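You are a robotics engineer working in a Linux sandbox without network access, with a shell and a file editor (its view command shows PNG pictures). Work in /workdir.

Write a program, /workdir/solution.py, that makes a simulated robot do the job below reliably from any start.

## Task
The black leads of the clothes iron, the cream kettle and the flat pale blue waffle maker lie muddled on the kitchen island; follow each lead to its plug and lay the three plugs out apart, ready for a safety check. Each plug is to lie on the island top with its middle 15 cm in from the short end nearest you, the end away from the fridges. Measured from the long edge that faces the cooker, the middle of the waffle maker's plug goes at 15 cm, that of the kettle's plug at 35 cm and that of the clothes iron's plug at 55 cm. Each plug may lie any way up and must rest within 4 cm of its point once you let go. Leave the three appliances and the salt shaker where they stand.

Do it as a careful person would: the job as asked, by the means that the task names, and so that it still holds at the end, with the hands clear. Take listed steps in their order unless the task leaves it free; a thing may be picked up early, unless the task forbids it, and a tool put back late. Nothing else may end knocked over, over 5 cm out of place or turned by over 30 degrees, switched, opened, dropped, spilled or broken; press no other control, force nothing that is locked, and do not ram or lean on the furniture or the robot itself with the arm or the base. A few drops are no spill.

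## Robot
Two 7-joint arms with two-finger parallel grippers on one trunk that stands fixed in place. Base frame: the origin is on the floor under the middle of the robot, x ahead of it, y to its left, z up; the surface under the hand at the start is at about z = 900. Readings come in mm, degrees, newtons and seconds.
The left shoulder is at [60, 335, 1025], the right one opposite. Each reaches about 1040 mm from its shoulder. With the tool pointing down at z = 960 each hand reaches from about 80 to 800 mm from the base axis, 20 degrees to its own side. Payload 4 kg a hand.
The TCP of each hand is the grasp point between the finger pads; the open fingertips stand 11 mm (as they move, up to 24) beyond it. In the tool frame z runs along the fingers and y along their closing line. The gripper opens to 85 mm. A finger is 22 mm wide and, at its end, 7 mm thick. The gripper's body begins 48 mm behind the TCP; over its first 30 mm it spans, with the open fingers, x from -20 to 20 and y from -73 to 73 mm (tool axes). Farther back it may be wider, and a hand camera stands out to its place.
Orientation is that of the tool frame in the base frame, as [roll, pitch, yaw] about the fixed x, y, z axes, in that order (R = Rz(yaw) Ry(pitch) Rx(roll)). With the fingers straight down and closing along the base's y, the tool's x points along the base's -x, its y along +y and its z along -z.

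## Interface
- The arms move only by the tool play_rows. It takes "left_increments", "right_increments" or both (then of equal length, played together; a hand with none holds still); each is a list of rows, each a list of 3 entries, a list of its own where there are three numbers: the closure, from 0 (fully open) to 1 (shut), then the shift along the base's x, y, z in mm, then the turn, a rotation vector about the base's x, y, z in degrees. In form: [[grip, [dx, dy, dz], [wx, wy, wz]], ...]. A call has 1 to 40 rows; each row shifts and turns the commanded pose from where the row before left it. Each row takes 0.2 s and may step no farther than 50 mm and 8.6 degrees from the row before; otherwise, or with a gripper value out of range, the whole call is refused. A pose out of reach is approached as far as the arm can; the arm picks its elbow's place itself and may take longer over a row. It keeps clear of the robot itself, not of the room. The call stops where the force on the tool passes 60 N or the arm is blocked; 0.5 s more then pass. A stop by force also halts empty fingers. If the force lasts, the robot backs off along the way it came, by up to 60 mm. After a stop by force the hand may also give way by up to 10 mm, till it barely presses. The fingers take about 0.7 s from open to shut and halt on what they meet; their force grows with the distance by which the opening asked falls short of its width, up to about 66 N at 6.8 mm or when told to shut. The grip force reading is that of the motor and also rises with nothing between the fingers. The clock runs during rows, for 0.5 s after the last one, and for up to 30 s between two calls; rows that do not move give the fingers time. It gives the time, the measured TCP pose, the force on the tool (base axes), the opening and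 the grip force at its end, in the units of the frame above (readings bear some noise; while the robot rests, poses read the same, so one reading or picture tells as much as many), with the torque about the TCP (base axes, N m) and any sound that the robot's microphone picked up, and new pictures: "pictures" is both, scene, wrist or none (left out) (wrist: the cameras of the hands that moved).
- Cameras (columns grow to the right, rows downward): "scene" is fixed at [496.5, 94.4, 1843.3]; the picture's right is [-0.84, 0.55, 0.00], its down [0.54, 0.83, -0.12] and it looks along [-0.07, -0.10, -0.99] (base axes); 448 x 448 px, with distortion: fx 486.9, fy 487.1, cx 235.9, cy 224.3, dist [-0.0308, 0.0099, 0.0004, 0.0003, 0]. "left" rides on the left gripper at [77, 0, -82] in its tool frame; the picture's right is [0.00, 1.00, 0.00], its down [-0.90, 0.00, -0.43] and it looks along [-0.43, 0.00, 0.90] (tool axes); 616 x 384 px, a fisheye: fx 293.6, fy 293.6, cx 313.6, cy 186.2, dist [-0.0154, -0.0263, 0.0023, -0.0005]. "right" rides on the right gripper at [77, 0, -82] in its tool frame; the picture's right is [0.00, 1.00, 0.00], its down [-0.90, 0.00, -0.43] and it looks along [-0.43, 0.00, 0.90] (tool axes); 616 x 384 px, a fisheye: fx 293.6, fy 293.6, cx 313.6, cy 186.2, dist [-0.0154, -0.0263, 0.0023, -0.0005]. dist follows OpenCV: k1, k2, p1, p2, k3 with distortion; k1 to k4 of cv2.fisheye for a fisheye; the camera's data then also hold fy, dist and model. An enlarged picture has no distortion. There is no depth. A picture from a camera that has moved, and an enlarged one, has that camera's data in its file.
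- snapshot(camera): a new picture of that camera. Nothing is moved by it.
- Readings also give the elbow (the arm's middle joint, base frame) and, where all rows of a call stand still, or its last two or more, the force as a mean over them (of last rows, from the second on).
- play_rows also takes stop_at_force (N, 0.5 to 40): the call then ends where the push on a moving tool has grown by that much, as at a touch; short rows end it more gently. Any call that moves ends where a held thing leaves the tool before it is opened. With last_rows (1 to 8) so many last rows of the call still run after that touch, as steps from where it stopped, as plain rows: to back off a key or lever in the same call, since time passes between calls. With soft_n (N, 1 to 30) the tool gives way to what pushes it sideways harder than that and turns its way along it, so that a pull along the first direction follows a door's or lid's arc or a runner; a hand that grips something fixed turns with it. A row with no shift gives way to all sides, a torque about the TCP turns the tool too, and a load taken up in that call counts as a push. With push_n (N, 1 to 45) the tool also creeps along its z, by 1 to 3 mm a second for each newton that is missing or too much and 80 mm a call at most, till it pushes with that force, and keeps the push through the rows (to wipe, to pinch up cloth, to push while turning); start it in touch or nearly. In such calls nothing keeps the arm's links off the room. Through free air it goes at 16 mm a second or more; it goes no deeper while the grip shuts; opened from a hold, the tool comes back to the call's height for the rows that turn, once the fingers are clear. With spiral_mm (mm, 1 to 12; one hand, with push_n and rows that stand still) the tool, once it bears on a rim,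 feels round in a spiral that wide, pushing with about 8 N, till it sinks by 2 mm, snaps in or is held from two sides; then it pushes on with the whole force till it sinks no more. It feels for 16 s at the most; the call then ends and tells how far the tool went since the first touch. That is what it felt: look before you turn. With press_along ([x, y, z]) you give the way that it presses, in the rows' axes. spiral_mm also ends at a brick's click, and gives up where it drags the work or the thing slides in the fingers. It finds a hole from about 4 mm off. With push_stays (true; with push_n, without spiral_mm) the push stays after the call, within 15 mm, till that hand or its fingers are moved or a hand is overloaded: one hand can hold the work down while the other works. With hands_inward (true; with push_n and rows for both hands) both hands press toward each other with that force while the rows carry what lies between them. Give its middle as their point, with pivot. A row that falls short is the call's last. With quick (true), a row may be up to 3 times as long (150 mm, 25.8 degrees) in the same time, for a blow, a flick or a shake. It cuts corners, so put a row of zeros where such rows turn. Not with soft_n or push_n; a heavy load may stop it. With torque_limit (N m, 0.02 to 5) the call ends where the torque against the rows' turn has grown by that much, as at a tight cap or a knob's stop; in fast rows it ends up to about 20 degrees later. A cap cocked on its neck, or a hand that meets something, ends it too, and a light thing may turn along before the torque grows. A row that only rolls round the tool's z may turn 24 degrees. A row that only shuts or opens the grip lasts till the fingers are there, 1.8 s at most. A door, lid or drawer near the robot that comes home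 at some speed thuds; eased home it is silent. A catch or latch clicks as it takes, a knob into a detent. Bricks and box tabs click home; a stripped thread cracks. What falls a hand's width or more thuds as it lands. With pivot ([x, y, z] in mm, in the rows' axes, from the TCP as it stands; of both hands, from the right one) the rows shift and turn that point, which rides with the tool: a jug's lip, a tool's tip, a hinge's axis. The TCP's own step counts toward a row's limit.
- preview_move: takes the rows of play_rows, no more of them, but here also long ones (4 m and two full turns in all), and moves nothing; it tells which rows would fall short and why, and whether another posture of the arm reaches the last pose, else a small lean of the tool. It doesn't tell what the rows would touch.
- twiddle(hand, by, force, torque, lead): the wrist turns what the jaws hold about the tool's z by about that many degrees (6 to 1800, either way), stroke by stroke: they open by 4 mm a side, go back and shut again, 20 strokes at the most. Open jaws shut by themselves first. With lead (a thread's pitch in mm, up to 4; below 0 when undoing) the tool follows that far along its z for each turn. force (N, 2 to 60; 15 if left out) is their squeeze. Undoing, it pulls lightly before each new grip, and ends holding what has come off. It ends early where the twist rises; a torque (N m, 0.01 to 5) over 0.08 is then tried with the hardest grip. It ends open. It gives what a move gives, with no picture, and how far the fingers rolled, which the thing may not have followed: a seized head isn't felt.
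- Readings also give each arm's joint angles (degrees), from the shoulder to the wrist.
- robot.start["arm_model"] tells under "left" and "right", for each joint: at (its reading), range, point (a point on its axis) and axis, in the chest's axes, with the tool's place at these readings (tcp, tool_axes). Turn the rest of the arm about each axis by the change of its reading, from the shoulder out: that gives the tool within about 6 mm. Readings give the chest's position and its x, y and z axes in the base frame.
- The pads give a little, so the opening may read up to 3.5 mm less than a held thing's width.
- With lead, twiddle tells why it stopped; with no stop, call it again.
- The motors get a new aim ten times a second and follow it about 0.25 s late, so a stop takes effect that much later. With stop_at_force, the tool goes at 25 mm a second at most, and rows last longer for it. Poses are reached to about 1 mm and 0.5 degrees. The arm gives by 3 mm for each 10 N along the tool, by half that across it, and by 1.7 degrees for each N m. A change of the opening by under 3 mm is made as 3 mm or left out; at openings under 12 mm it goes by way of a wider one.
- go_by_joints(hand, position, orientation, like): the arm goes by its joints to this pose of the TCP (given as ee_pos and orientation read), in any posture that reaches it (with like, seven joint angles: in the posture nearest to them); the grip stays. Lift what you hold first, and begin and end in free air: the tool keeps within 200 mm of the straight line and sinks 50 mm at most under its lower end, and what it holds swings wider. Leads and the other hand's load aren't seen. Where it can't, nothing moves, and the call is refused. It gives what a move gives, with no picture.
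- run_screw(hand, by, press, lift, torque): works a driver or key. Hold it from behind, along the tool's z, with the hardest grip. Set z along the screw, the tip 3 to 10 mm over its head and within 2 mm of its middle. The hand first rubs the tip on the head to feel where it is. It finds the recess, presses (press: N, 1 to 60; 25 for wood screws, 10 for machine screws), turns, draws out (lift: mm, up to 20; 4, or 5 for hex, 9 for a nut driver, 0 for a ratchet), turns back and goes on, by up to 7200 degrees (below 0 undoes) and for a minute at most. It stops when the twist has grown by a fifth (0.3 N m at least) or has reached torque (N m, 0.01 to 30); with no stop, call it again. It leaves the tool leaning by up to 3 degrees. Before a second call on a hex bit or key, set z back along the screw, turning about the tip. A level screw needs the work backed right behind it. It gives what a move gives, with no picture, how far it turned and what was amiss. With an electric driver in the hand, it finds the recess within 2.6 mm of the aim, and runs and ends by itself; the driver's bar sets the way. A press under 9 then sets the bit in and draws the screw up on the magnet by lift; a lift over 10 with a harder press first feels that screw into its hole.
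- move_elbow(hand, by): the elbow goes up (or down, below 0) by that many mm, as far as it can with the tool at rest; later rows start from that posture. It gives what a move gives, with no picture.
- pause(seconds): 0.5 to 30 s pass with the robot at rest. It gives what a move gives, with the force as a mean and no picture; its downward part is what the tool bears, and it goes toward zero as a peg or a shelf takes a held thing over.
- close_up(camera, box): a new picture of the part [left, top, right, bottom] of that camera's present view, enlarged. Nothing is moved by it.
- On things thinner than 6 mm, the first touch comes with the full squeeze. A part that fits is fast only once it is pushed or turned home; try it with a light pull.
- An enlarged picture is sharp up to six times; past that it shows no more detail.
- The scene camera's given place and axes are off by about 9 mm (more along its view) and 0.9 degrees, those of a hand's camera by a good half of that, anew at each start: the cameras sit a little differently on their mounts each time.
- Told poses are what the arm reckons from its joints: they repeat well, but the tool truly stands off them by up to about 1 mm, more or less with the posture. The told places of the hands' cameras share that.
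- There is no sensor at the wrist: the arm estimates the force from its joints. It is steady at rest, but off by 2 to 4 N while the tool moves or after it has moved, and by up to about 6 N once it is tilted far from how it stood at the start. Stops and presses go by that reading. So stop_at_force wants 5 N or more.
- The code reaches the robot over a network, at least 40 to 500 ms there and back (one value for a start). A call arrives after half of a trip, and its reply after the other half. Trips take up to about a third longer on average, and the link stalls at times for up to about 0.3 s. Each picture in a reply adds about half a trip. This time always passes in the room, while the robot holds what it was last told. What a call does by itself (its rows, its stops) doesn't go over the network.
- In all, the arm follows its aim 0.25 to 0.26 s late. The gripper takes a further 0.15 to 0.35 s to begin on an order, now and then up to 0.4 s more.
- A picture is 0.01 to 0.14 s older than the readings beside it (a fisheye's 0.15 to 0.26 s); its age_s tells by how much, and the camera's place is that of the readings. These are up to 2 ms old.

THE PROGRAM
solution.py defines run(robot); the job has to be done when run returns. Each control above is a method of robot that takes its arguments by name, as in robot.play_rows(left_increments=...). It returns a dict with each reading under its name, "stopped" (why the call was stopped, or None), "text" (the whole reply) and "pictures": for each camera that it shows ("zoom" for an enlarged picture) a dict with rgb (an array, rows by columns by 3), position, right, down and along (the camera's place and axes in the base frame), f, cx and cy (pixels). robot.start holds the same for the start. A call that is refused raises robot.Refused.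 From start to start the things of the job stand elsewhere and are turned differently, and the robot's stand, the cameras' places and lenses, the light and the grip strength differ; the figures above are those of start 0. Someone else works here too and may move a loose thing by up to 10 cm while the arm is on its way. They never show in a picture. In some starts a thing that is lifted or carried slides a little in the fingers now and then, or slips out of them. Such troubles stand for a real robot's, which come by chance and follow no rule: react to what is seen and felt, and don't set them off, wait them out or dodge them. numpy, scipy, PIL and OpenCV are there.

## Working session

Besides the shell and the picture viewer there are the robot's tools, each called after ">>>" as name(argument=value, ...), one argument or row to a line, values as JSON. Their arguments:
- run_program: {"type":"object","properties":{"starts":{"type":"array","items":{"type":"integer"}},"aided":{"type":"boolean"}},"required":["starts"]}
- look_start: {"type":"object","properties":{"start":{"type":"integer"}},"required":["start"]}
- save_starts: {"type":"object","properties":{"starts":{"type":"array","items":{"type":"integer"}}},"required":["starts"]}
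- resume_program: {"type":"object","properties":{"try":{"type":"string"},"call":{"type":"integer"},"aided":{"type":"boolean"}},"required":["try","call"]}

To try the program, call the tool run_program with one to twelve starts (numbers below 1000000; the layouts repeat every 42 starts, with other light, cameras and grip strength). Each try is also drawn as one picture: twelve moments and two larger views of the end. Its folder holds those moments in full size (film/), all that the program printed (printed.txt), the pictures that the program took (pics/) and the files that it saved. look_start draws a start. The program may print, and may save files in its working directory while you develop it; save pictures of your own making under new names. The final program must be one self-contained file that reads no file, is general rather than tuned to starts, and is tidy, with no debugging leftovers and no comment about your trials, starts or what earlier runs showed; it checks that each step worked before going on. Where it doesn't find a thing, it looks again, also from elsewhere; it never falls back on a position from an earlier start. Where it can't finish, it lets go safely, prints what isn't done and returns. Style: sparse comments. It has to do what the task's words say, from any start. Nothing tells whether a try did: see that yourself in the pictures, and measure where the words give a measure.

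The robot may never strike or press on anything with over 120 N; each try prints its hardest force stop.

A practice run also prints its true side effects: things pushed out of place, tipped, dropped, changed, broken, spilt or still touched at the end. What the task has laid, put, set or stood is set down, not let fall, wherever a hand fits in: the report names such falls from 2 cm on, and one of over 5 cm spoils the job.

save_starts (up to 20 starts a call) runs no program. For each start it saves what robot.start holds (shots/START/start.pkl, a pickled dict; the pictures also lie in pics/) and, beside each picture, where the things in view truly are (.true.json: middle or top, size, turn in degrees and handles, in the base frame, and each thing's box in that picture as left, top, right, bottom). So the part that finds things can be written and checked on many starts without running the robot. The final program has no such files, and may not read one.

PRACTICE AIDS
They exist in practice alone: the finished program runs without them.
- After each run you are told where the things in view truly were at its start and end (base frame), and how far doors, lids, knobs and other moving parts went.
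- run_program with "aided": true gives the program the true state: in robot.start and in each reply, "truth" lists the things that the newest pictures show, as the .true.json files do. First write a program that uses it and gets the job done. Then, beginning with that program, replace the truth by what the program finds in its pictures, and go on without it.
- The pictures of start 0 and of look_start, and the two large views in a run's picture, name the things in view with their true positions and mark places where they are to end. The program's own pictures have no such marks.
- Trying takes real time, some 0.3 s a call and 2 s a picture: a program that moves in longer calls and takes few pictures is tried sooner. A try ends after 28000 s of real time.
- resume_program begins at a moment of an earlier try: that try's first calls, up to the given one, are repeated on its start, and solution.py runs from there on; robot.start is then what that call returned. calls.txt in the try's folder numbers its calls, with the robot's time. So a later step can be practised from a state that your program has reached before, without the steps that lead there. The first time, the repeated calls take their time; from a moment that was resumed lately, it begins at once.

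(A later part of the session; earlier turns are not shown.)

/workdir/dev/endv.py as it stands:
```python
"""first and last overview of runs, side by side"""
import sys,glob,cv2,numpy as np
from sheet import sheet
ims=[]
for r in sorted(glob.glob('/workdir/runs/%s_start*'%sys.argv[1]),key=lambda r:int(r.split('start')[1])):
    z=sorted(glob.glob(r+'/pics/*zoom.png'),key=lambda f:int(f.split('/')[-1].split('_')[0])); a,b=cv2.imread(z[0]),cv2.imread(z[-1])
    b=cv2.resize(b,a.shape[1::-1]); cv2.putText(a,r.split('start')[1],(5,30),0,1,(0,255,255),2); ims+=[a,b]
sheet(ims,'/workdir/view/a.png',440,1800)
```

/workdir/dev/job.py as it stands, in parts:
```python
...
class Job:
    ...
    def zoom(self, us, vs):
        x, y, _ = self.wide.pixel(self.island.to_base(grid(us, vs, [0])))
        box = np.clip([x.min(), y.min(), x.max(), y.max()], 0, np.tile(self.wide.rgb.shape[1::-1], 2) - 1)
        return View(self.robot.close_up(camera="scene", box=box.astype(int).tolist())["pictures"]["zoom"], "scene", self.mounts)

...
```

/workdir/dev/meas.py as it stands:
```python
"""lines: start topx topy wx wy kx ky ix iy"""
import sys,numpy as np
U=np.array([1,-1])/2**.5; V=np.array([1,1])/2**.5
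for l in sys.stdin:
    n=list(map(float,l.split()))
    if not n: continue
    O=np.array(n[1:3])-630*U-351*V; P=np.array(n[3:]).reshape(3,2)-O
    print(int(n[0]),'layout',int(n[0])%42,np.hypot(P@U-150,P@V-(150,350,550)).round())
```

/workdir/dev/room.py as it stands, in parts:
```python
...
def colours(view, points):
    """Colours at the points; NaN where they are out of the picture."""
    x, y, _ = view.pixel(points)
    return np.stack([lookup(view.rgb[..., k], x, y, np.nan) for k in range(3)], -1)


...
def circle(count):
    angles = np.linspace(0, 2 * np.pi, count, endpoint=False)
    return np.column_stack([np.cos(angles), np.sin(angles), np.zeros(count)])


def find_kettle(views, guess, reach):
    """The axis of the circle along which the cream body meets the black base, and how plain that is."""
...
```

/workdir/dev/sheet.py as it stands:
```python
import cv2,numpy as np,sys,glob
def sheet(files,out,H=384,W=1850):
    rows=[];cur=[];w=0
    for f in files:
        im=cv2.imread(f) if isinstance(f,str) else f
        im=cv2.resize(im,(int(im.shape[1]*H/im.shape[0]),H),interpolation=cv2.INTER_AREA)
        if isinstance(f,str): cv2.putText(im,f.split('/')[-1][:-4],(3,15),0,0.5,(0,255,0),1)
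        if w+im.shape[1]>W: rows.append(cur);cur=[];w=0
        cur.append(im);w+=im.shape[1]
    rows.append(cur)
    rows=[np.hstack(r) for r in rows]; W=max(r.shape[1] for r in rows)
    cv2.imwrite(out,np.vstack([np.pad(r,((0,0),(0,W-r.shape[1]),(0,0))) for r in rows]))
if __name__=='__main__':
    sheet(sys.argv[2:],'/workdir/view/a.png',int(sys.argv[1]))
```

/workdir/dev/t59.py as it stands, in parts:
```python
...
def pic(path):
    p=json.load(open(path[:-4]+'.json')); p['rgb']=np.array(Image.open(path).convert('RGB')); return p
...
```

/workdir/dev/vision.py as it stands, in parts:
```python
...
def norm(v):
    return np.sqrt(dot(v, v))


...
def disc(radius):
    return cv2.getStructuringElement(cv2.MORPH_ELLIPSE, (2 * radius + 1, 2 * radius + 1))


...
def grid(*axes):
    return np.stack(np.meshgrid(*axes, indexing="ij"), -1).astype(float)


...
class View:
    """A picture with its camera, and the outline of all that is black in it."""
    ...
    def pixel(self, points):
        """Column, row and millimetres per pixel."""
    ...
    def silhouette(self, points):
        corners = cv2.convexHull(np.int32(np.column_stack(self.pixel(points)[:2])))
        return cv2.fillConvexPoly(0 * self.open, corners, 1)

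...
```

View /workdir/view/a.png

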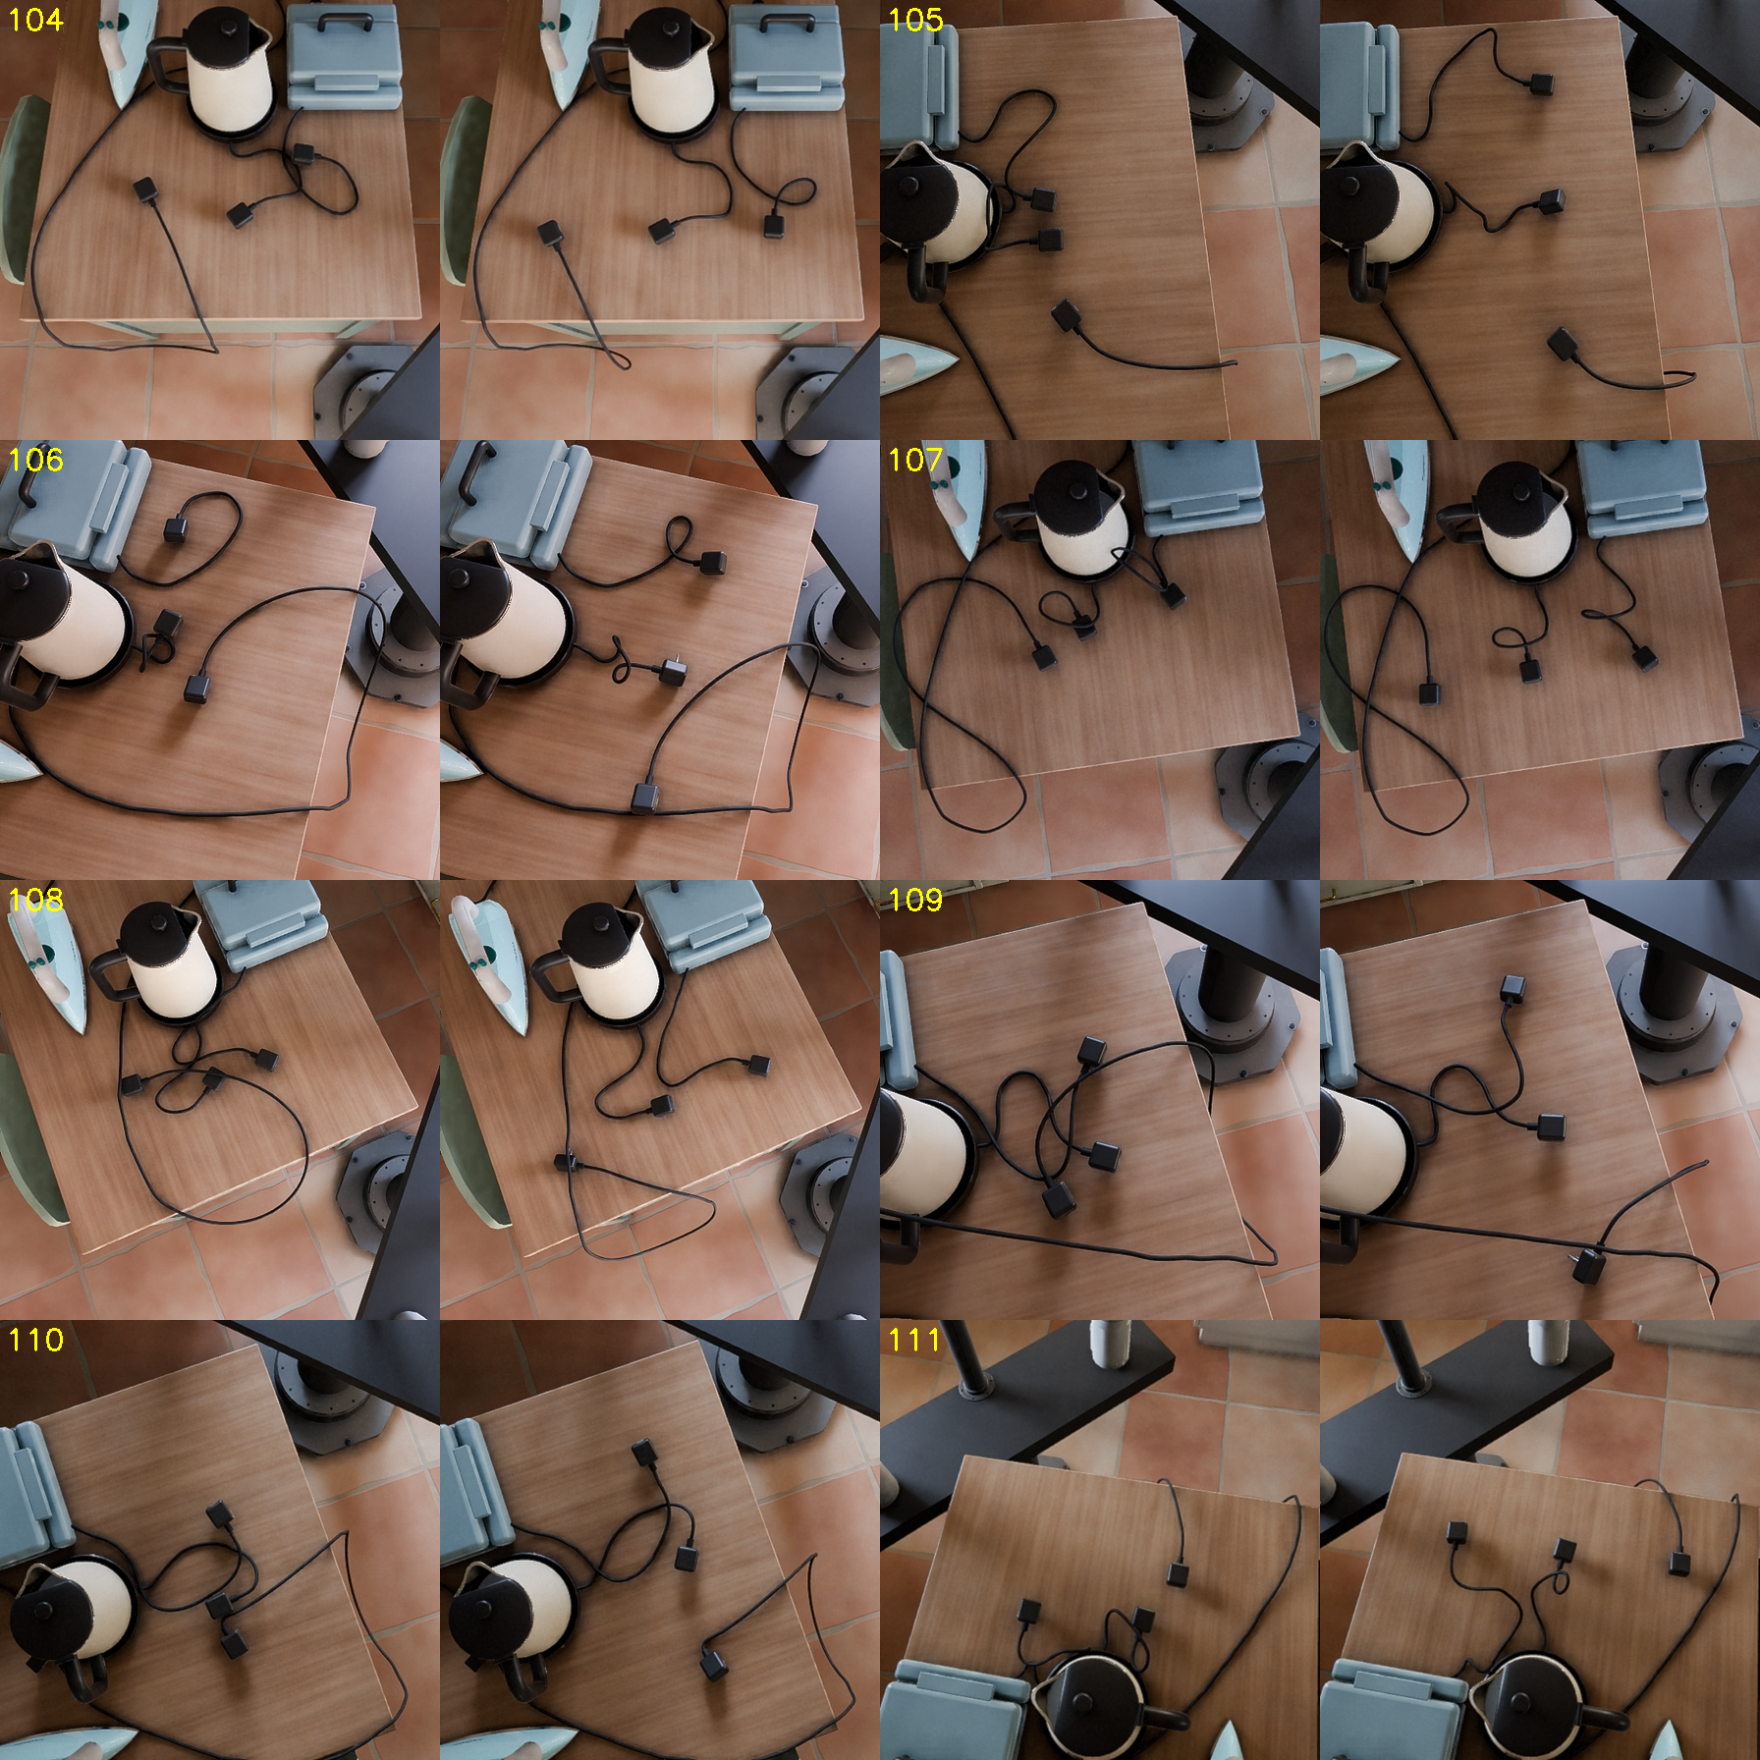

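>>> run_program(
  starts=[112,113,114,115,116,117,118,119],
)

```text
start 112: the program ran to its end; ended at 482 s after 165 calls; force stops 0; side effects: none; picture: runs/031_start112/film.png
truly, at the start (base frame, mm): waffle iron plug middle [596.0, -153.0, 921.0], turned 131.0 degrees; island top top [958.0, -329.0, 900.0], turned -45.0 degrees; kettle base plug middle [714.0, -58.0, 921.0], turned -52.0 degrees; iron plug middle [735.0, 61.0, 921.0], turned 21.0 degrees; waffle iron cord middle [682.0, -143.0, 956.0]; kettle base cord middle [657.0, -123.0, 921.0]; waffle iron lid middle [699.0, -402.0, 955.0], turned to -0.0 degrees (shut 0.0, open 100.0); kettle lid middle [801.0, -188.0, 1115.0], turned to -0.0 degrees (shut 0.0, open 82.0); waffle iron middle [705.0, -408.0, 931.0], turned 45.0 degrees
truly, at the end (base frame, mm): waffle iron plug middle [484.0, -128.0, 921.0], turned 98.0 degrees; island top top [958.0, -329.0, 900.0], turned -45.0 degrees; kettle base plug middle [601.0, 20.0, 921.0], turned 25.0 degrees; iron plug middle [758.0, 150.0, 921.0], turned 18.0 degrees; waffle iron lid middle [699.0, -402.0, 955.0], turned to -0.0 degrees (shut 0.0, open 100.0); waffle iron middle [705.0, -408.0, 931.0], turned 45.0 degrees
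truly, parts that move: waffle iron lid turns from 0 (shut) to 100 (open) degrees: -0 at the start, -0 to -0 on the way, -0 at the end; kettle lid turns from 0 (shut) to 82 (open) degrees: -0 at the start, -0 to -0 on the way, -0 at the end; kettle switch turns from 0 (shut) to 14 (open) degrees: 0 at the start, 0 to 0 on the way, 0 at the end; right stool seat slides from 0 (shut) to 140 (open) mm: 135 at the start, 135 to 135 on the way, 135 at the end; iron heat dial turns from 0 (shut) to 270 (open) degrees: 0 at the start, 0 to 0 on the way, 0 at the end
The three plugs lie at their points.

start 113: the program ran to its end; ended at 428 s after 156 calls; force stops 0; side effects: none; picture: runs/031_start113/film.png
truly, at the start (base frame, mm): waffle iron plug middle [710.0, -86.0, 921.0], turned -172.0 degrees; island top top [993.0, -293.0, 900.0], turned -45.0 degrees; kettle base plug middle [719.0, -7.0, 921.0], turned -52.0 degrees; iron plug middle [859.0, 53.0, 921.0], turned -74.0 degrees; waffle iron cord middle [638.0, -134.0, 912.0]; kettle base cord middle [682.0, -84.0, 929.0]; kettle lid middle [836.0, -153.0, 1115.0], turned to -0.0 degrees (shut 0.0, open 82.0); waffle iron lid middle [734.0, -367.0, 955.0], turned to -0.0 degrees (shut 0.0, open 100.0); kettle middle [857.0, -133.0, 1014.0], turned 45.0 degrees; waffle iron middle [741.0, -373.0, 931.0], turned 45.0 degrees
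truly, at the end (base frame, mm): waffle iron plug middle [517.0, -103.0, 917.0], turned -97.0 degrees; island top top [993.0, -293.0, 900.0], turned -45.0 degrees; kettle base plug middle [648.0, 58.0, 920.0], turned 6.0 degrees; iron plug middle [790.0, 186.0, 918.0], turned -77.0 degrees; waffle iron lid middle [734.0, -367.0, 955.0], turned to -0.0 degrees (shut 0.0, open 100.0); waffle iron middle [741.0, -373.0, 931.0], turned 45.0 degrees; waffle iron cord middle [573.0, -199.0, 918.0]
truly, parts that move: kettle lid turns from 0 (shut) to 82 (open) degrees: -0 at the start, -0 to -0 on the way, -0 at the end; waffle iron lid turns from 0 (shut) to 100 (open) degrees: -0 at the start, -0 to -0 on the way, -0 at the end; waffle iron dial turns from 0 (shut) to 200 (open) degrees: 0 at the start, 0 to 0 on the way, 0 at the end; kettle switch turns from 0 (shut) to 14 (open) degrees: 0 at the start, 0 to 0 on the way, 0 at the end; right stool seat slides from 0 (shut) to 140 (open) mm: 135 at the start, 135 to 135 on the way, 135 at the end; iron heat dial turns from 0 (shut) to 270 (open) degrees: 0 at the start, 0 to 0 on the way, 0 at the end
The three plugs lie at their points.

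start 114: the program ran to its end; ended at 719 s after 256 calls; force stops 0; side effects: none; picture: runs/031_start114/film.png
truly, at the start (base frame, mm): waffle iron plug middle [510.0, -92.0, 921.0], turned 80.0 degrees; kettle base plug middle [630.0, -55.0, 921.0], turned -97.0 degrees; iron plug middle [706.0, 85.0, 921.0], turned -80.0 degrees; kettle base cord middle [604.0, -24.0, 909.0]; waffle iron cord middle [652.0, -94.0, 929.0]; kettle lid middle [766.0, -153.0, 1115.0], turned to -0.0 degrees (shut 0.0, open 82.0); waffle iron lid middle [664.0, -367.0, 955.0], turned to -0.0 degrees (shut 0.0, open 100.0)
truly, at the end (base frame, mm): waffle iron plug middle [431.0, -80.0, 920.0], turned 125.0 degrees; island top top [923.0, -293.0, 900.0], turned -45.0 degrees; kettle base plug middle [597.0, 42.0, 921.0], turned -4.0 degrees; iron plug middle [722.0, 185.0, 921.0], turned -82.0 degrees; waffle iron lid middle [661.0, -366.0, 955.0], turned to -0.0 degrees (shut 0.0, open 100.0); waffle iron middle [668.0, -373.0, 931.0], turned 46.0 degrees; waffle iron dial middle [792.0, -423.0, 931.0], turned to 0.0 degrees (shut 0.0, open 200.0)
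truly, parts that move: kettle lid turns from 0 (shut) to 82 (open) degrees: -0 at the start, -0 to -0 on the way, -0 at the end; waffle iron lid turns from 0 (shut) to 100 (open) degrees: -0 at the start, -0 to -0 on the way, -0 at the end; waffle iron dial turns from 0 (shut) to 200 (open) degrees: 0 at the start, 0 to 0 on the way, 0 at the end; kettle switch turns from 0 (shut) to 14 (open) degrees: 0 at the start, 0 to 0 on the way, 0 at the end; iron heat dial turns from 0 (shut) to 270 (open) degrees: 0 at the start, 0 to 0 on the way, 0 at the end; right stool seat slides from 0 (shut) to 140 (open) mm: 135 at the start, 135 to 135 on the way, 135 at the end
The three plugs lie at their points.

start 115: the program ran to its end; ended at 1100 s after 438 calls; force stops 0; side effects: none; picture: runs/031_start115/film.png
truly, at the start (base frame, mm): waffle iron plug middle [567.0, -49.0, 921.0], turned 143.0 degrees; kettle base plug middle [643.0, -69.0, 921.0], turned 71.0 degrees; iron plug middle [688.0, 30.0, 921.0], turned -157.0 degrees; waffle iron cord middle [577.0, -129.0, 922.0]; kettle lid middle [730.0, -188.0, 1115.0], turned to -0.0 degrees (shut 0.0, open 82.0); kettle base cord middle [665.0, -72.0, 948.0]; waffle iron lid middle [628.0, -402.0, 955.0], turned to -0.0 degrees (shut 0.0, open 100.0); kettle middle [751.0, -169.0, 1014.0], turned 45.0 degrees; waffle iron middle [635.0, -408.0, 931.0], turned 45.0 degrees; kettle base middle [728.0, -191.0, 911.0], turned 45.0 degrees
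truly, at the end (base frame, mm): waffle iron plug middle [397.0, -129.0, 919.0], turned -124.0 degrees; island top top [887.0, -329.0, 900.0], turned -45.0 degrees; kettle base plug middle [526.0, -3.0, 916.0], turned -93.0 degrees; iron plug middle [689.0, 153.0, 921.0], turned -155.0 degrees; waffle iron lid middle [628.0, -402.0, 955.0], turned to -0.0 degrees (shut 0.0, open 100.0); waffle iron middle [635.0, -408.0, 931.0], turned 45.0 degrees; waffle iron dial middle [758.0, -461.0, 931.0], turned to 0.0 degrees (shut 0.0, open 200.0); waffle iron cord middle [471.0, -156.0, 910.0]
truly, parts that move: kettle lid turns from 0 (shut) to 82 (open) degrees: -0 at the start, -0 to -0 on the way, -0 at the end; waffle iron lid turns from 0 (shut) to 100 (open) degrees: -0 at the start, -0 to -0 on the way, -0 at the end; waffle iron dial turns from 0 (shut) to 200 (open) degrees: 0 at the start, 0 to 0 on the way, 0 at the end; kettle switch turns from 0 (shut) to 14 (open) degrees: 0 at the start, 0 to 0 on the way, 0 at the end; right stool seat slides from 0 (shut) to 140 (open) mm: 135 at the start, 135 to 135 on the way, 135 at the end; iron heat dial turns from 0 (shut) to 270 (open) degrees: 0 at the start, 0 to 0 on the way, 0 at the end
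The three plugs lie at their points.

start 116: the program ran to its end; ended at 384 s after 154 calls; force stops 0; side effects: none; picture: runs/031_start116/film.png
truly, at the start (base frame, mm): waffle iron plug middle [633.0, -113.0, 920.0], turned -119.0 degrees; island top top [958.0, -329.0, 900.0], turned -45.0 degrees; kettle base plug middle [688.0, -46.0, 921.0], turned -160.0 degrees; iron plug middle [761.0, 62.0, 921.0], turned 16.0 degrees; kettle base cord middle [710.0, -17.0, 921.0]; waffle iron cord middle [652.0, -104.0, 922.0]
truly, at the end (base frame, mm): waffle iron plug middle [477.0, -137.0, 921.0], turned -153.0 degrees; island top top [958.0, -329.0, 900.0], turned -45.0 degrees; kettle base plug middle [619.0, 7.0, 920.0], turned 154.0 degrees; iron plug middle [756.0, 150.0, 921.0], turned 15.0 degrees; waffle iron lid middle [699.0, -402.0, 955.0], turned to -0.0 degrees (shut 0.0, open 100.0); waffle iron middle [705.0, -408.0, 931.0], turned 45.0 degrees
truly, parts that move: waffle iron lid turns from 0 (shut) to 100 (open) degrees: -0 at the start, -0 to -0 on the way, -0 at the end; kettle lid turns from 0 (shut) to 82 (open) degrees: -0 at the start, -0 to -0 on the way, -0 at the end; kettle switch turns from 0 (shut) to 14 (open) degrees: 0 at the start, 0 to 0 on the way, 0 at the end; right stool seat slides from 0 (shut) to 140 (open) mm: 135 at the start, 135 to 135 on the way, 135 at the end; iron heat dial turns from 0 (shut) to 270 (open) degrees: 0 at the start, 0 to 0 on the way, 0 at the end
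The three plugs lie at their points.

start 117: the program ran to its end; ended at 389 s after 142 calls; force stops 0; side effects: none; picture: runs/031_start117/film.png
truly, at the start (base frame, mm): waffle iron plug middle [522.0, -112.0, 920.0], turned 24.0 degrees; kettle base plug middle [603.0, -35.0, 921.0], turned 16.0 degrees; iron plug middle [732.0, 89.0, 921.0], turned 27.0 degrees; waffle iron cord middle [566.0, -172.0, 922.0]; kettle base cord middle [669.0, -111.0, 912.0]; iron cord middle [770.0, -49.0, 919.0]
truly, at the end (base frame, mm): waffle iron plug middle [485.0, -65.0, 920.0], turned 33.0 degrees; kettle base plug middle [620.0, 76.0, 921.0], turned -14.0 degrees; iron plug middle [761.0, 221.0, 921.0], turned 28.0 degrees; waffle iron lid middle [699.0, -331.0, 955.0], turned to -0.0 degrees (shut 0.0, open 100.0); waffle iron middle [705.0, -338.0, 931.0], turned 45.0 degrees
truly, parts that move: waffle iron lid turns from 0 (shut) to 100 (open) degrees: -0 at the start, -0 to -0 on the way, -0 at the end; kettle lid turns from 0 (shut) to 82 (open) degrees: -0 at the start, -0 to -0 on the way, -0 at the end; kettle switch turns from 0 (shut) to 14 (open) degrees: 0 at the start, 0 to 0 on the way, 0 at the end; right stool seat slides from 0 (shut) to 140 (open) mm: 135 at the start, 135 to 135 on the way, 135 at the end; iron heat dial turns from 0 (shut) to 270 (open) degrees: 0 at the start, 0 to 0 on the way, 0 at the end; waffle iron dial turns from 0 (shut) to 200 (open) degrees: 0 at the start, 0 to 0 on the way, 0 at the end
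The three plugs lie at their points.

start 118: the program ran to its end; ended at 382 s after 134 calls; force stops 0; side effects: none; picture: runs/031_start118/film.png
truly, at the start (base frame, mm): waffle iron plug middle [536.0, -49.0, 921.0], turned -98.0 degrees; island top top [887.0, -329.0, 900.0], turned -45.0 degrees; kettle base plug middle [690.0, -8.0, 921.0], turned -14.0 degrees; iron plug middle [673.0, 84.0, 921.0], turned -131.0 degrees; waffle iron cord middle [487.0, -160.0, 912.0]; kettle lid middle [730.0, -188.0, 1115.0], turned to -0.0 degrees (shut 0.0, open 82.0); kettle base cord middle [612.0, -97.0, 917.0]; waffle iron lid middle [628.0, -402.0, 955.0], turned to -0.0 degrees (shut 0.0, open 100.0); kettle middle [751.0, -169.0, 1014.0], turned 45.0 degrees; waffle iron middle [635.0, -408.0, 931.0], turned 45.0 degrees; kettle base middle [728.0, -191.0, 911.0], turned 45.0 degrees
truly, at the end (base frame, mm): waffle iron plug middle [419.0, -138.0, 918.0], turned -127.0 degrees; island top top [887.0, -329.0, 900.0], turned -45.0 degrees; kettle base plug middle [553.0, 28.0, 921.0], turned -4.0 degrees; iron plug middle [688.0, 152.0, 921.0], turned -130.0 degrees; waffle iron lid middle [628.0, -402.0, 955.0], turned to -0.0 degrees (shut 0.0, open 100.0); waffle iron middle [635.0, -408.0, 931.0], turned 45.0 degrees; waffle iron cord middle [459.0, -208.0, 919.0]; waffle iron dial middle [758.0, -461.0, 931.0], turned to 0.0 degrees (shut 0.0, open 200.0)
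truly, parts that move: kettle lid turns from 0 (shut) to 82 (open) degrees: -0 at the start, -0 to -0 on the way, -0 at the end; waffle iron lid turns from 0 (shut) to 100 (open) degrees: -0 at the start, -0 to -0 on the way, -0 at the end; waffle iron dial turns from 0 (shut) to 200 (open) degrees: 0 at the start, 0 to 0 on the way, 0 at the end; kettle switch turns from 0 (shut) to 14 (open) degrees: 0 at the start, 0 to 0 on the way, 0 at the end; right stool seat slides from 0 (shut) to 140 (open) mm: 135 at the start, 135 to 135 on the way, 135 at the end; iron heat dial turns from 0 (shut) to 270 (open) degrees: 0 at the start, 0 to 0 on the way, 0 at the end
The three plugs lie at their points.

start 119: the program ran to its end; ended at 459 s after 140 calls; force stops 0; side effects: none; picture: runs/031_start119/film.png
truly, at the start (base frame, mm): waffle iron plug middle [594.0, -63.0, 921.0], turned -120.0 degrees; island top top [958.0, -258.0, 900.0], turned -45.0 degrees; kettle base plug middle [714.0, 61.0, 921.0], turned -117.0 degrees; iron plug middle [717.0, 144.0, 921.0], turned -43.0 degrees; waffle iron cord middle [551.0, -123.0, 909.0]; kettle base cord middle [648.0, 16.0, 911.0]; kettle lid middle [801.0, -117.0, 1115.0], turned to -0.0 degrees (shut 0.0, open 82.0); waffle iron lid middle [699.0, -331.0, 955.0], turned to -0.0 degrees (shut 0.0, open 100.0); kettle middle [821.0, -98.0, 1014.0], turned 45.0 degrees; waffle iron middle [705.0, -338.0, 931.0], turned 45.0 degrees; kettle base middle [799.0, -120.0, 911.0], turned 45.0 degrees; iron cord middle [769.0, 6.0, 888.0]
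truly, at the end (base frame, mm): waffle iron plug middle [477.0, -59.0, 921.0], turned -32.0 degrees; kettle base plug middle [605.0, 88.0, 921.0], turned -33.0 degrees; iron plug middle [759.0, 221.0, 921.0], turned -42.0 degrees; waffle iron lid middle [699.0, -331.0, 955.0], turned to -0.0 degrees (shut 0.0, open 100.0); waffle iron middle [705.0, -338.0, 931.0], turned 45.0 degrees; waffle iron cord middle [528.0, -187.0, 910.0]
truly, parts that move: kettle lid turns from 0 (shut) to 82 (open) degrees: -0 at the start, -0 to -0 on the way, -0 at the end; waffle iron lid turns from 0 (shut) to 100 (open) degrees: -0 at the start, -0 to -0 on the way, -0 at the end; kettle switch turns from 0 (shut) to 14 (open) degrees: 0 at the start, 0 to 0 on the way, 0 at the end; iron heat dial turns from 0 (shut) to 270 (open) degrees: 0 at the start, 0 to 0 on the way, 0 at the end; right stool seat slides from 0 (shut) to 140 (open) mm: 135 at the start, 135 to 135 on the way, 135 at the end
The three plugs lie at their points.
```

```bash
cd /workdir/dev; export OMP_NUM_THREADS=1 OPENBLAS_NUM_THREADS=1; python meas.py <<'E'
112 958 -329 484 -128 601 20 758 150
113 993 -293 517 -103 648 58 790 186
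114 923 -293 431 -80 597 42 722 185
115 887 -329 397 -129 526 -3 689 153
116 958 -329 477 -137 619 7 756 150
117 958 -258 485 -65 620 76 761 221
118 887 -329 419 -138 553 28 688 152
119 958 -258 477 -59 605 88 759 221
E
cat > kshift.py <<'E'
"""kettle shift between the first and the last survey (both seen in the overview), and number of surveys"""
from t59 import *
for run in sys.argv[1:]:
  out=[]
  for r in sorted(glob.glob('/workdir/runs/%s_start*'%run),key=lambda r:int(r.split('start')[1])):
    z=sorted(glob.glob(r+'/pics/*zoom.png'),key=lambda f:int(f.split('/')[-1].split('_')[0]))
    m={'scene':np.zeros(6)}; a,b=View(pic(z[0]),'scene',m),View(pic(z[-1]),'scene',m)
    k,_=find_kettle([a],np.array([780.,-150]),120)
    pts=grid(np.arange(-110,111,1.),np.arange(-110,111,1.),[0])[:,:,0]+(*k,1030)
    A,B=(np.nan_to_num(colours(v,pts)[...,2]).astype('f4') for v in (a,b)); ok=np.isfinite(colours(a,pts)[...,0]+colours(b,pts)[...,0])
    mask=cv2.erode(ok.astype('u1'),disc(3))[35:-35,35:-35]*disc(75)
    s=cv2.matchTemplate(B,A[35:-35,35:-35],cv2.TM_CCOEFF_NORMED,mask=mask); y,x=np.unravel_index(np.nanargmax(s),s.shape)
    out.append('%s: %.0fmm (%.2f) surveys %d'%(r.split('start')[1],np.hypot(x-35,y-35),np.nanmax(s),len(z)//2))
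  print(' | '.join(out))
E
python kshift.py 028 029 030 031; python endv.py 031
```

```text
112 layout 28 [ 8. 20.  2.]
113 layout 29 [ 9. 13.  4.]
114 layout 30 [19. 15.  3.]
115 layout 31 [ 9. 24.  2.]
116 layout 32 [5. 3. 3.]
117 layout 33 [10.  5.  2.]
118 layout 34 [15. 19.  1.]
119 layout 35 [ 2. 15.  1.]
70: 14mm (0.98) surveys 6 | 79: 0mm (1.00) surveys 8 | 84: 0mm (0.99) surveys 15 | 85: 0mm (0.99) surveys 4 | 86: 0mm (0.97) surveys 4 | 87: 0mm (0.99) surveys 5 | 88: 0mm (1.00) surveys 4 | 89: 0mm (1.00) surveys 5
96: 0mm (1.00) surveys 4 | 97: 0mm (1.00) surveys 4 | 98: 0mm (1.00) surveys 5 | 99: 0mm (1.00) surveys 4 | 100: 0mm (1.00) surveys 4 | 101: 3mm (0.99) surveys 6 | 102: 0mm (1.00) surveys 4 | 103: 0mm (1.00) surveys 4
104: 0mm (1.00) surveys 4 | 105: 0mm (1.00) surveys 8 | 106: 0mm (1.00) surveys 6 | 107: 0mm (1.00) surveys 5 | 108: 0mm (1.00) surveys 4 | 109: 0mm (0.99) surveys 4 | 110: 0mm (1.00) surveys 4 | 111: 0mm (0.98) surveys 5
112: 0mm (1.00) surveys 5 | 113: 0mm (1.00) surveys 4 | 114: 0mm (1.00) surveys 9 | 115: 29mm (0.92) surveys 9 | 116: 0mm (1.00) surveys 4 | 117: 0mm (0.99) surveys 4 | 118: 0mm (1.00) surveys 4 | 119: 0mm (1.00) surveys 5
```

View /workdir/view/a.png

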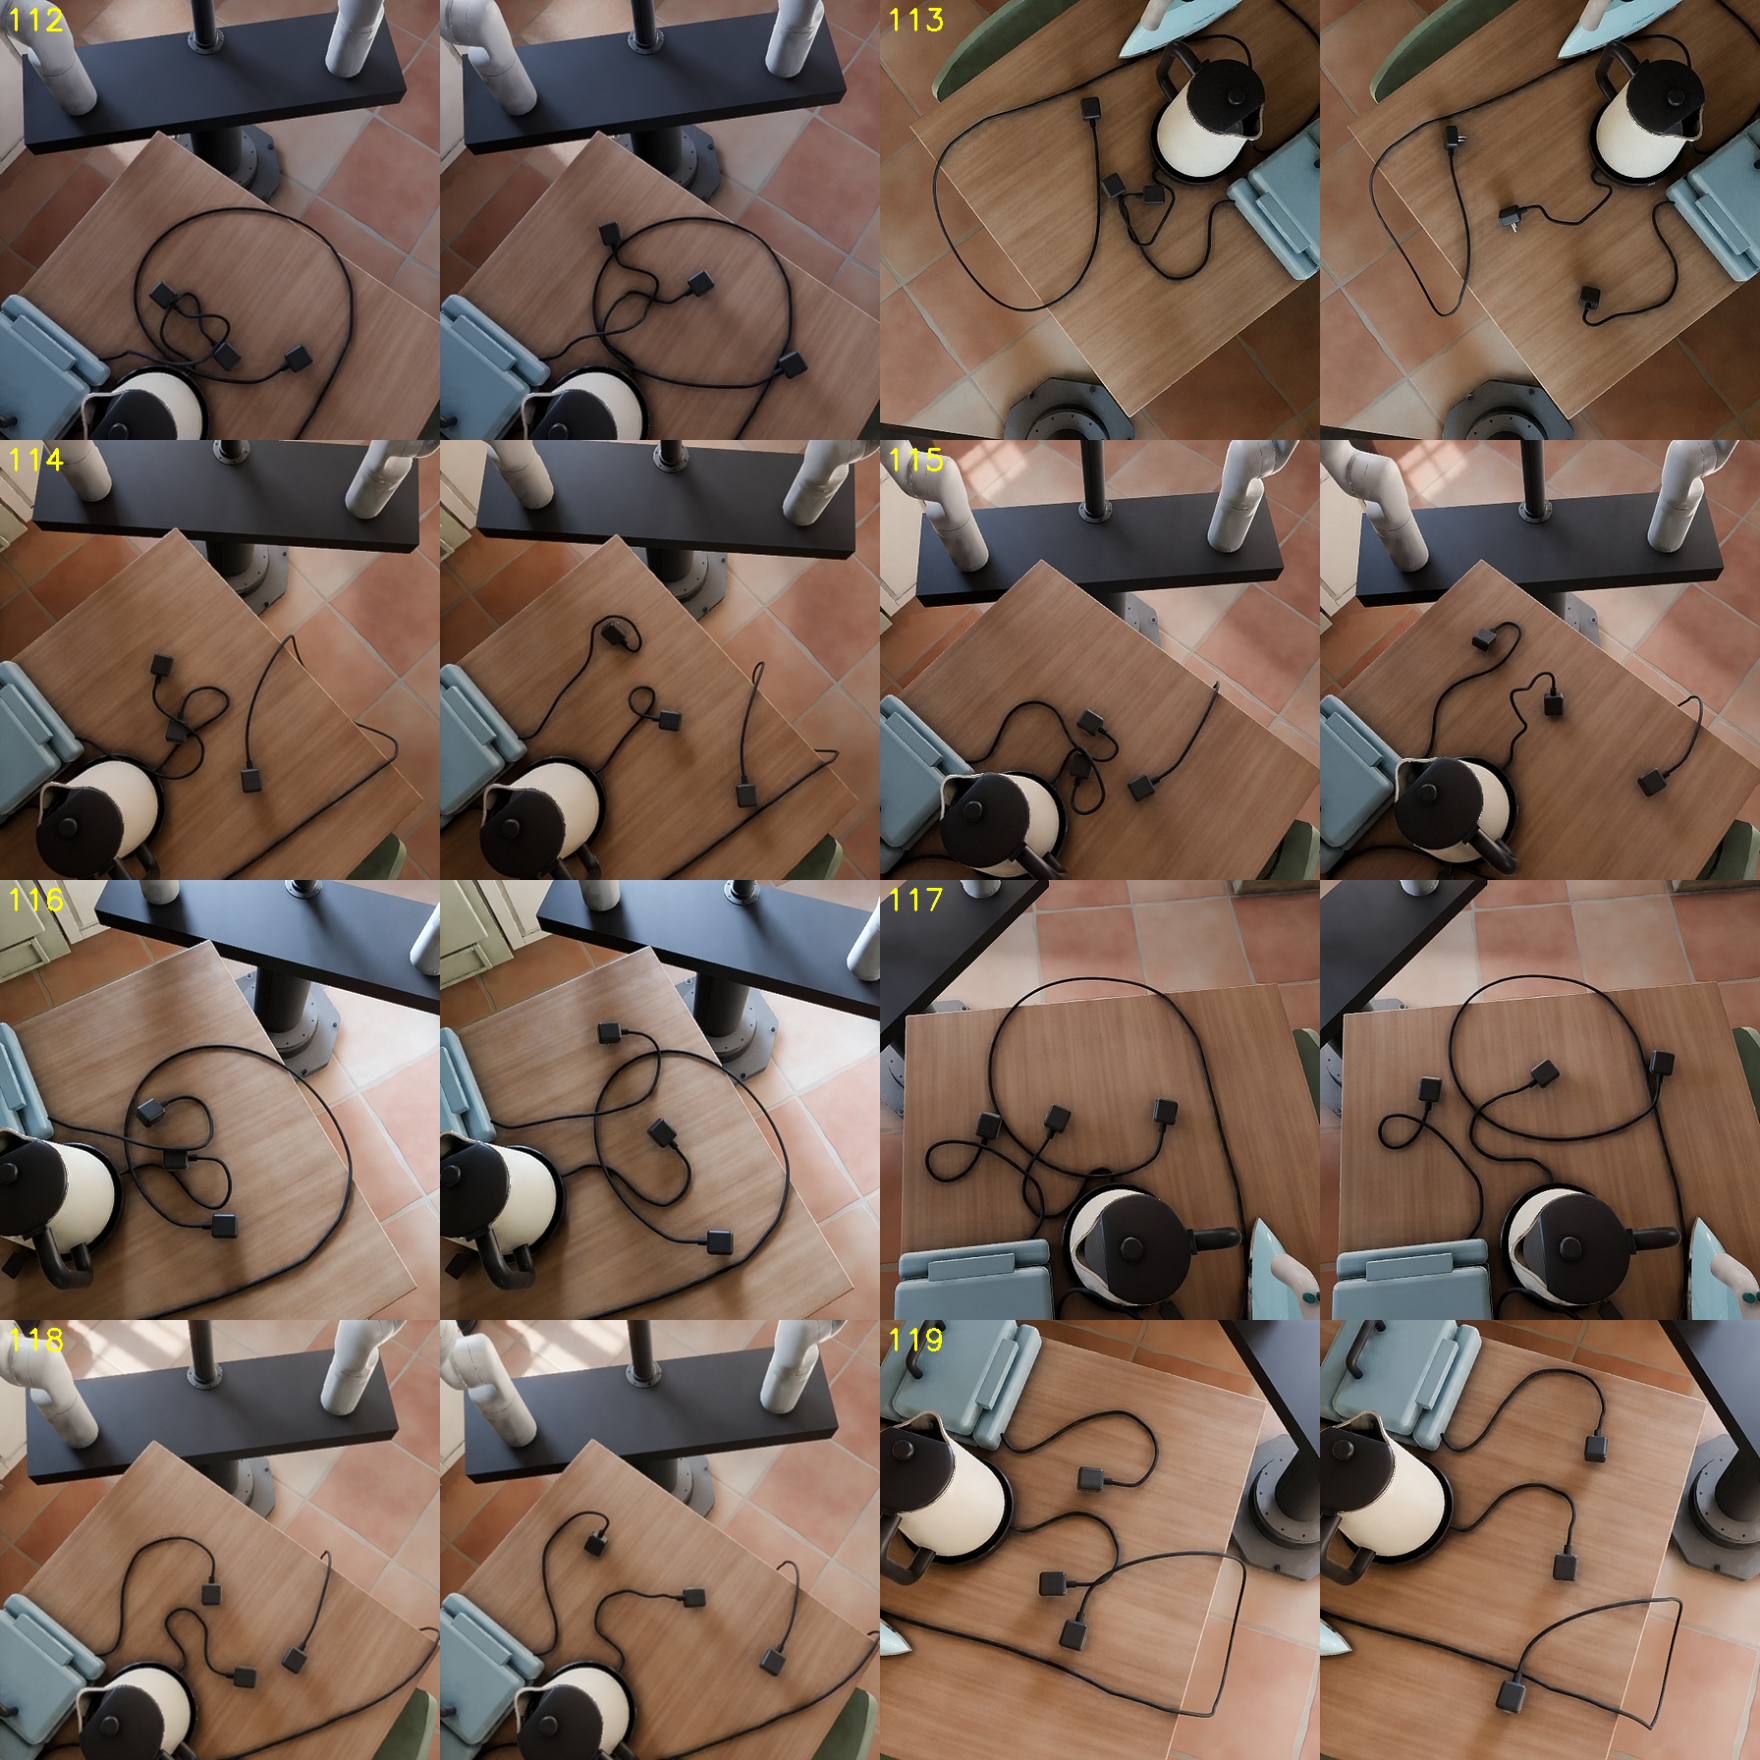

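```bash
cd /workdir/dev; export OMP_NUM_THREADS=1 OPENBLAS_NUM_THREADS=1; cat > t64.py <<'E'
"""kettle shift over the scene pictures of a run"""
from t59 import *
r='/workdir/runs/'+sys.argv[1]; num=lambda f:int(f.split('/')[-1].split('_')[0])
fs=sorted(glob.glob(r+'/pics/*scene.png'),key=num); m={'scene':np.zeros(6)}; a=View(pic(fs[1]),'scene',m)
k,_=find_kettle([a],np.array([780.,-150]),120); c=np.r_[k,1110]; mask=a.silhouette(c+55*circle(20)); g=cv2.cvtColor(a.rgb,cv2.COLOR_RGB2GRAY)
sp=cv2.goodFeaturesToTrack(g,30,0.02,3,mask=mask); last=0; sel=[]
for i,f in enumerate(fs[2:],2):
    b=cv2.cvtColor(cv2.imread(f),cv2.COLOR_BGR2GRAY); mv,ok,e=cv2.calcOpticalFlowPyrLK(g,b,sp,None,winSize=(15,15),maxLevel=3); p=((ok>0)&(e<10)).ravel()
    if p.sum()>=4:
        s=np.median(norm(mv-sp)[p])*a.pixel(c)[2]
        if abs(s-last)>1.5: print(num(f),round(float(s),1),end=' | '); sel.append(i)
        last=s
print(); print('zooms',[num(f) for f in sorted(glob.glob(r+'/pics/*zoom.png'),key=num)][::2])
x,y,_=a.pixel(np.r_[k-(90,-90),930]); x,y=int(np.clip(x,100,348)),int(np.clip(y,100,348))
idx=sorted({j for i in sel for j in (i-4,i-2,i,i+2)})[:24] if len(sys.argv)<3 else [i for i,f in enumerate(fs) if str(num(f)) in sys.argv[2:]]
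ims=[]
for i in idx:
    im=cv2.resize(cv2.imread(fs[i])[y-100:y+100,x-100:x+100],(300,300),interpolation=cv2.INTER_CUBIC); cv2.putText(im,str(num(fs[i])),(5,25),0,.8,(0,255,255),2); ims.append(im)
sheet(ims,'/workdir/view/a.png',300,1800)
E
python t64.py 031_start115; bash lg2.sh 027_start73 021_start31| cut -c1-220
```

```text
168 5.2 | 183 20.5 | 196 22.3 | 207 28.6 | 338 29.8 | 
zooms [18, 59, 97, 139, 238, 277, 317, 367, 453, 456]
== 027_start73
S0 m84 L450 L325 L220 [181 124 121] | I home [6 59 3] c4 w36 spin0 g36.0 F2 tug 0.0
S1 m141 L455 L325 L130 [181 124 2] | W home [7 77 8] c135 w36 spin10 g36.0 F2 tug 2.9
S2 m232 L455 L320 L130 [8 130 2] | K LEAD [0 66 3] c96 w7 spin-45 g4.5 F3 tug 5.6 SLIDE 6.6088 CAUGHT w(147 SLIDE 9.9141 CAUGHT w(147 SLIDE 14.271 CAUGHT w(147
S3 m265 L455 L320 L130 [8 115 2] | K LEAD [0 45 5] c127 w7 spin-45 g4.5 F3 tug 8.4
S4 m204 L455 L320 L130 [8 72 2] | K LEAD [0 2 2] c73 w7 spin-45 g4.0 F4 tug 4.8
S5 m230 L450 L315 L130 [8 97 2] | K home [0 3 3] c64 w36 spin60 g36.0 F3 tug 5.3
S6 m255 L450 L320 L130 [8 19 2] [8 19 2]
== 021_start31
S0 m83 L450 L330 L220 [181 124 121] | I home [6 69 3] c4 w36 spin0 g36.4 F3 tug 0.0
S1 m144 L450 L325 L130 [181 124 2] | K LEAD [5 63 -1] c182 w7 spin45 g4.4 F2 tug 2.4
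S2 m217 L455 L335 L130 [144 130 2] | K LEAD [64 34 -1] c257 w7 spin45 g4.0 F2 tug 7.6
S3 m252 L450 L320 L130 [144 152 2] | K LEAD [60 30 -1] c238 w7 spin45 g4.4 F5 tug 12.3
S4 m265 L455 L315 L130 [144 143 2] | K home [67 3 -1] c226 w36 spin90 g37.2 F5 tug 6.2
S5 m249 L450 L325 L130 [136 49 2] | K home [61 8 -1] c186 w36 spin-5 g36.0 F5 tug 8.2
S6 m266 L455 L325 L130 [135 11 2] | W LEAD [86 -1 -1] c122 w7 spin45 g4.4 F4 tug 5.7
S7 m267 L450 L325 L130 [100 11 2] | W LEAD [45 -1 -1] c50 w7 spin45 g4.4 F2 tug 3.3
S8 m240 L450!y L320 L130 [48 11 2] | W LEAD [64 -1 -1] c87 w7 spin-45 g4.0 F4 tug 6.5
S9 m259 L450 L325 L130 [40 11 2] | W home [0 -1 -1] c54 w36 spin-90 g36.0 F3 tug 3.1
S10 m262 L450 L325 L130 [6 11 2] [6 11 2]
```

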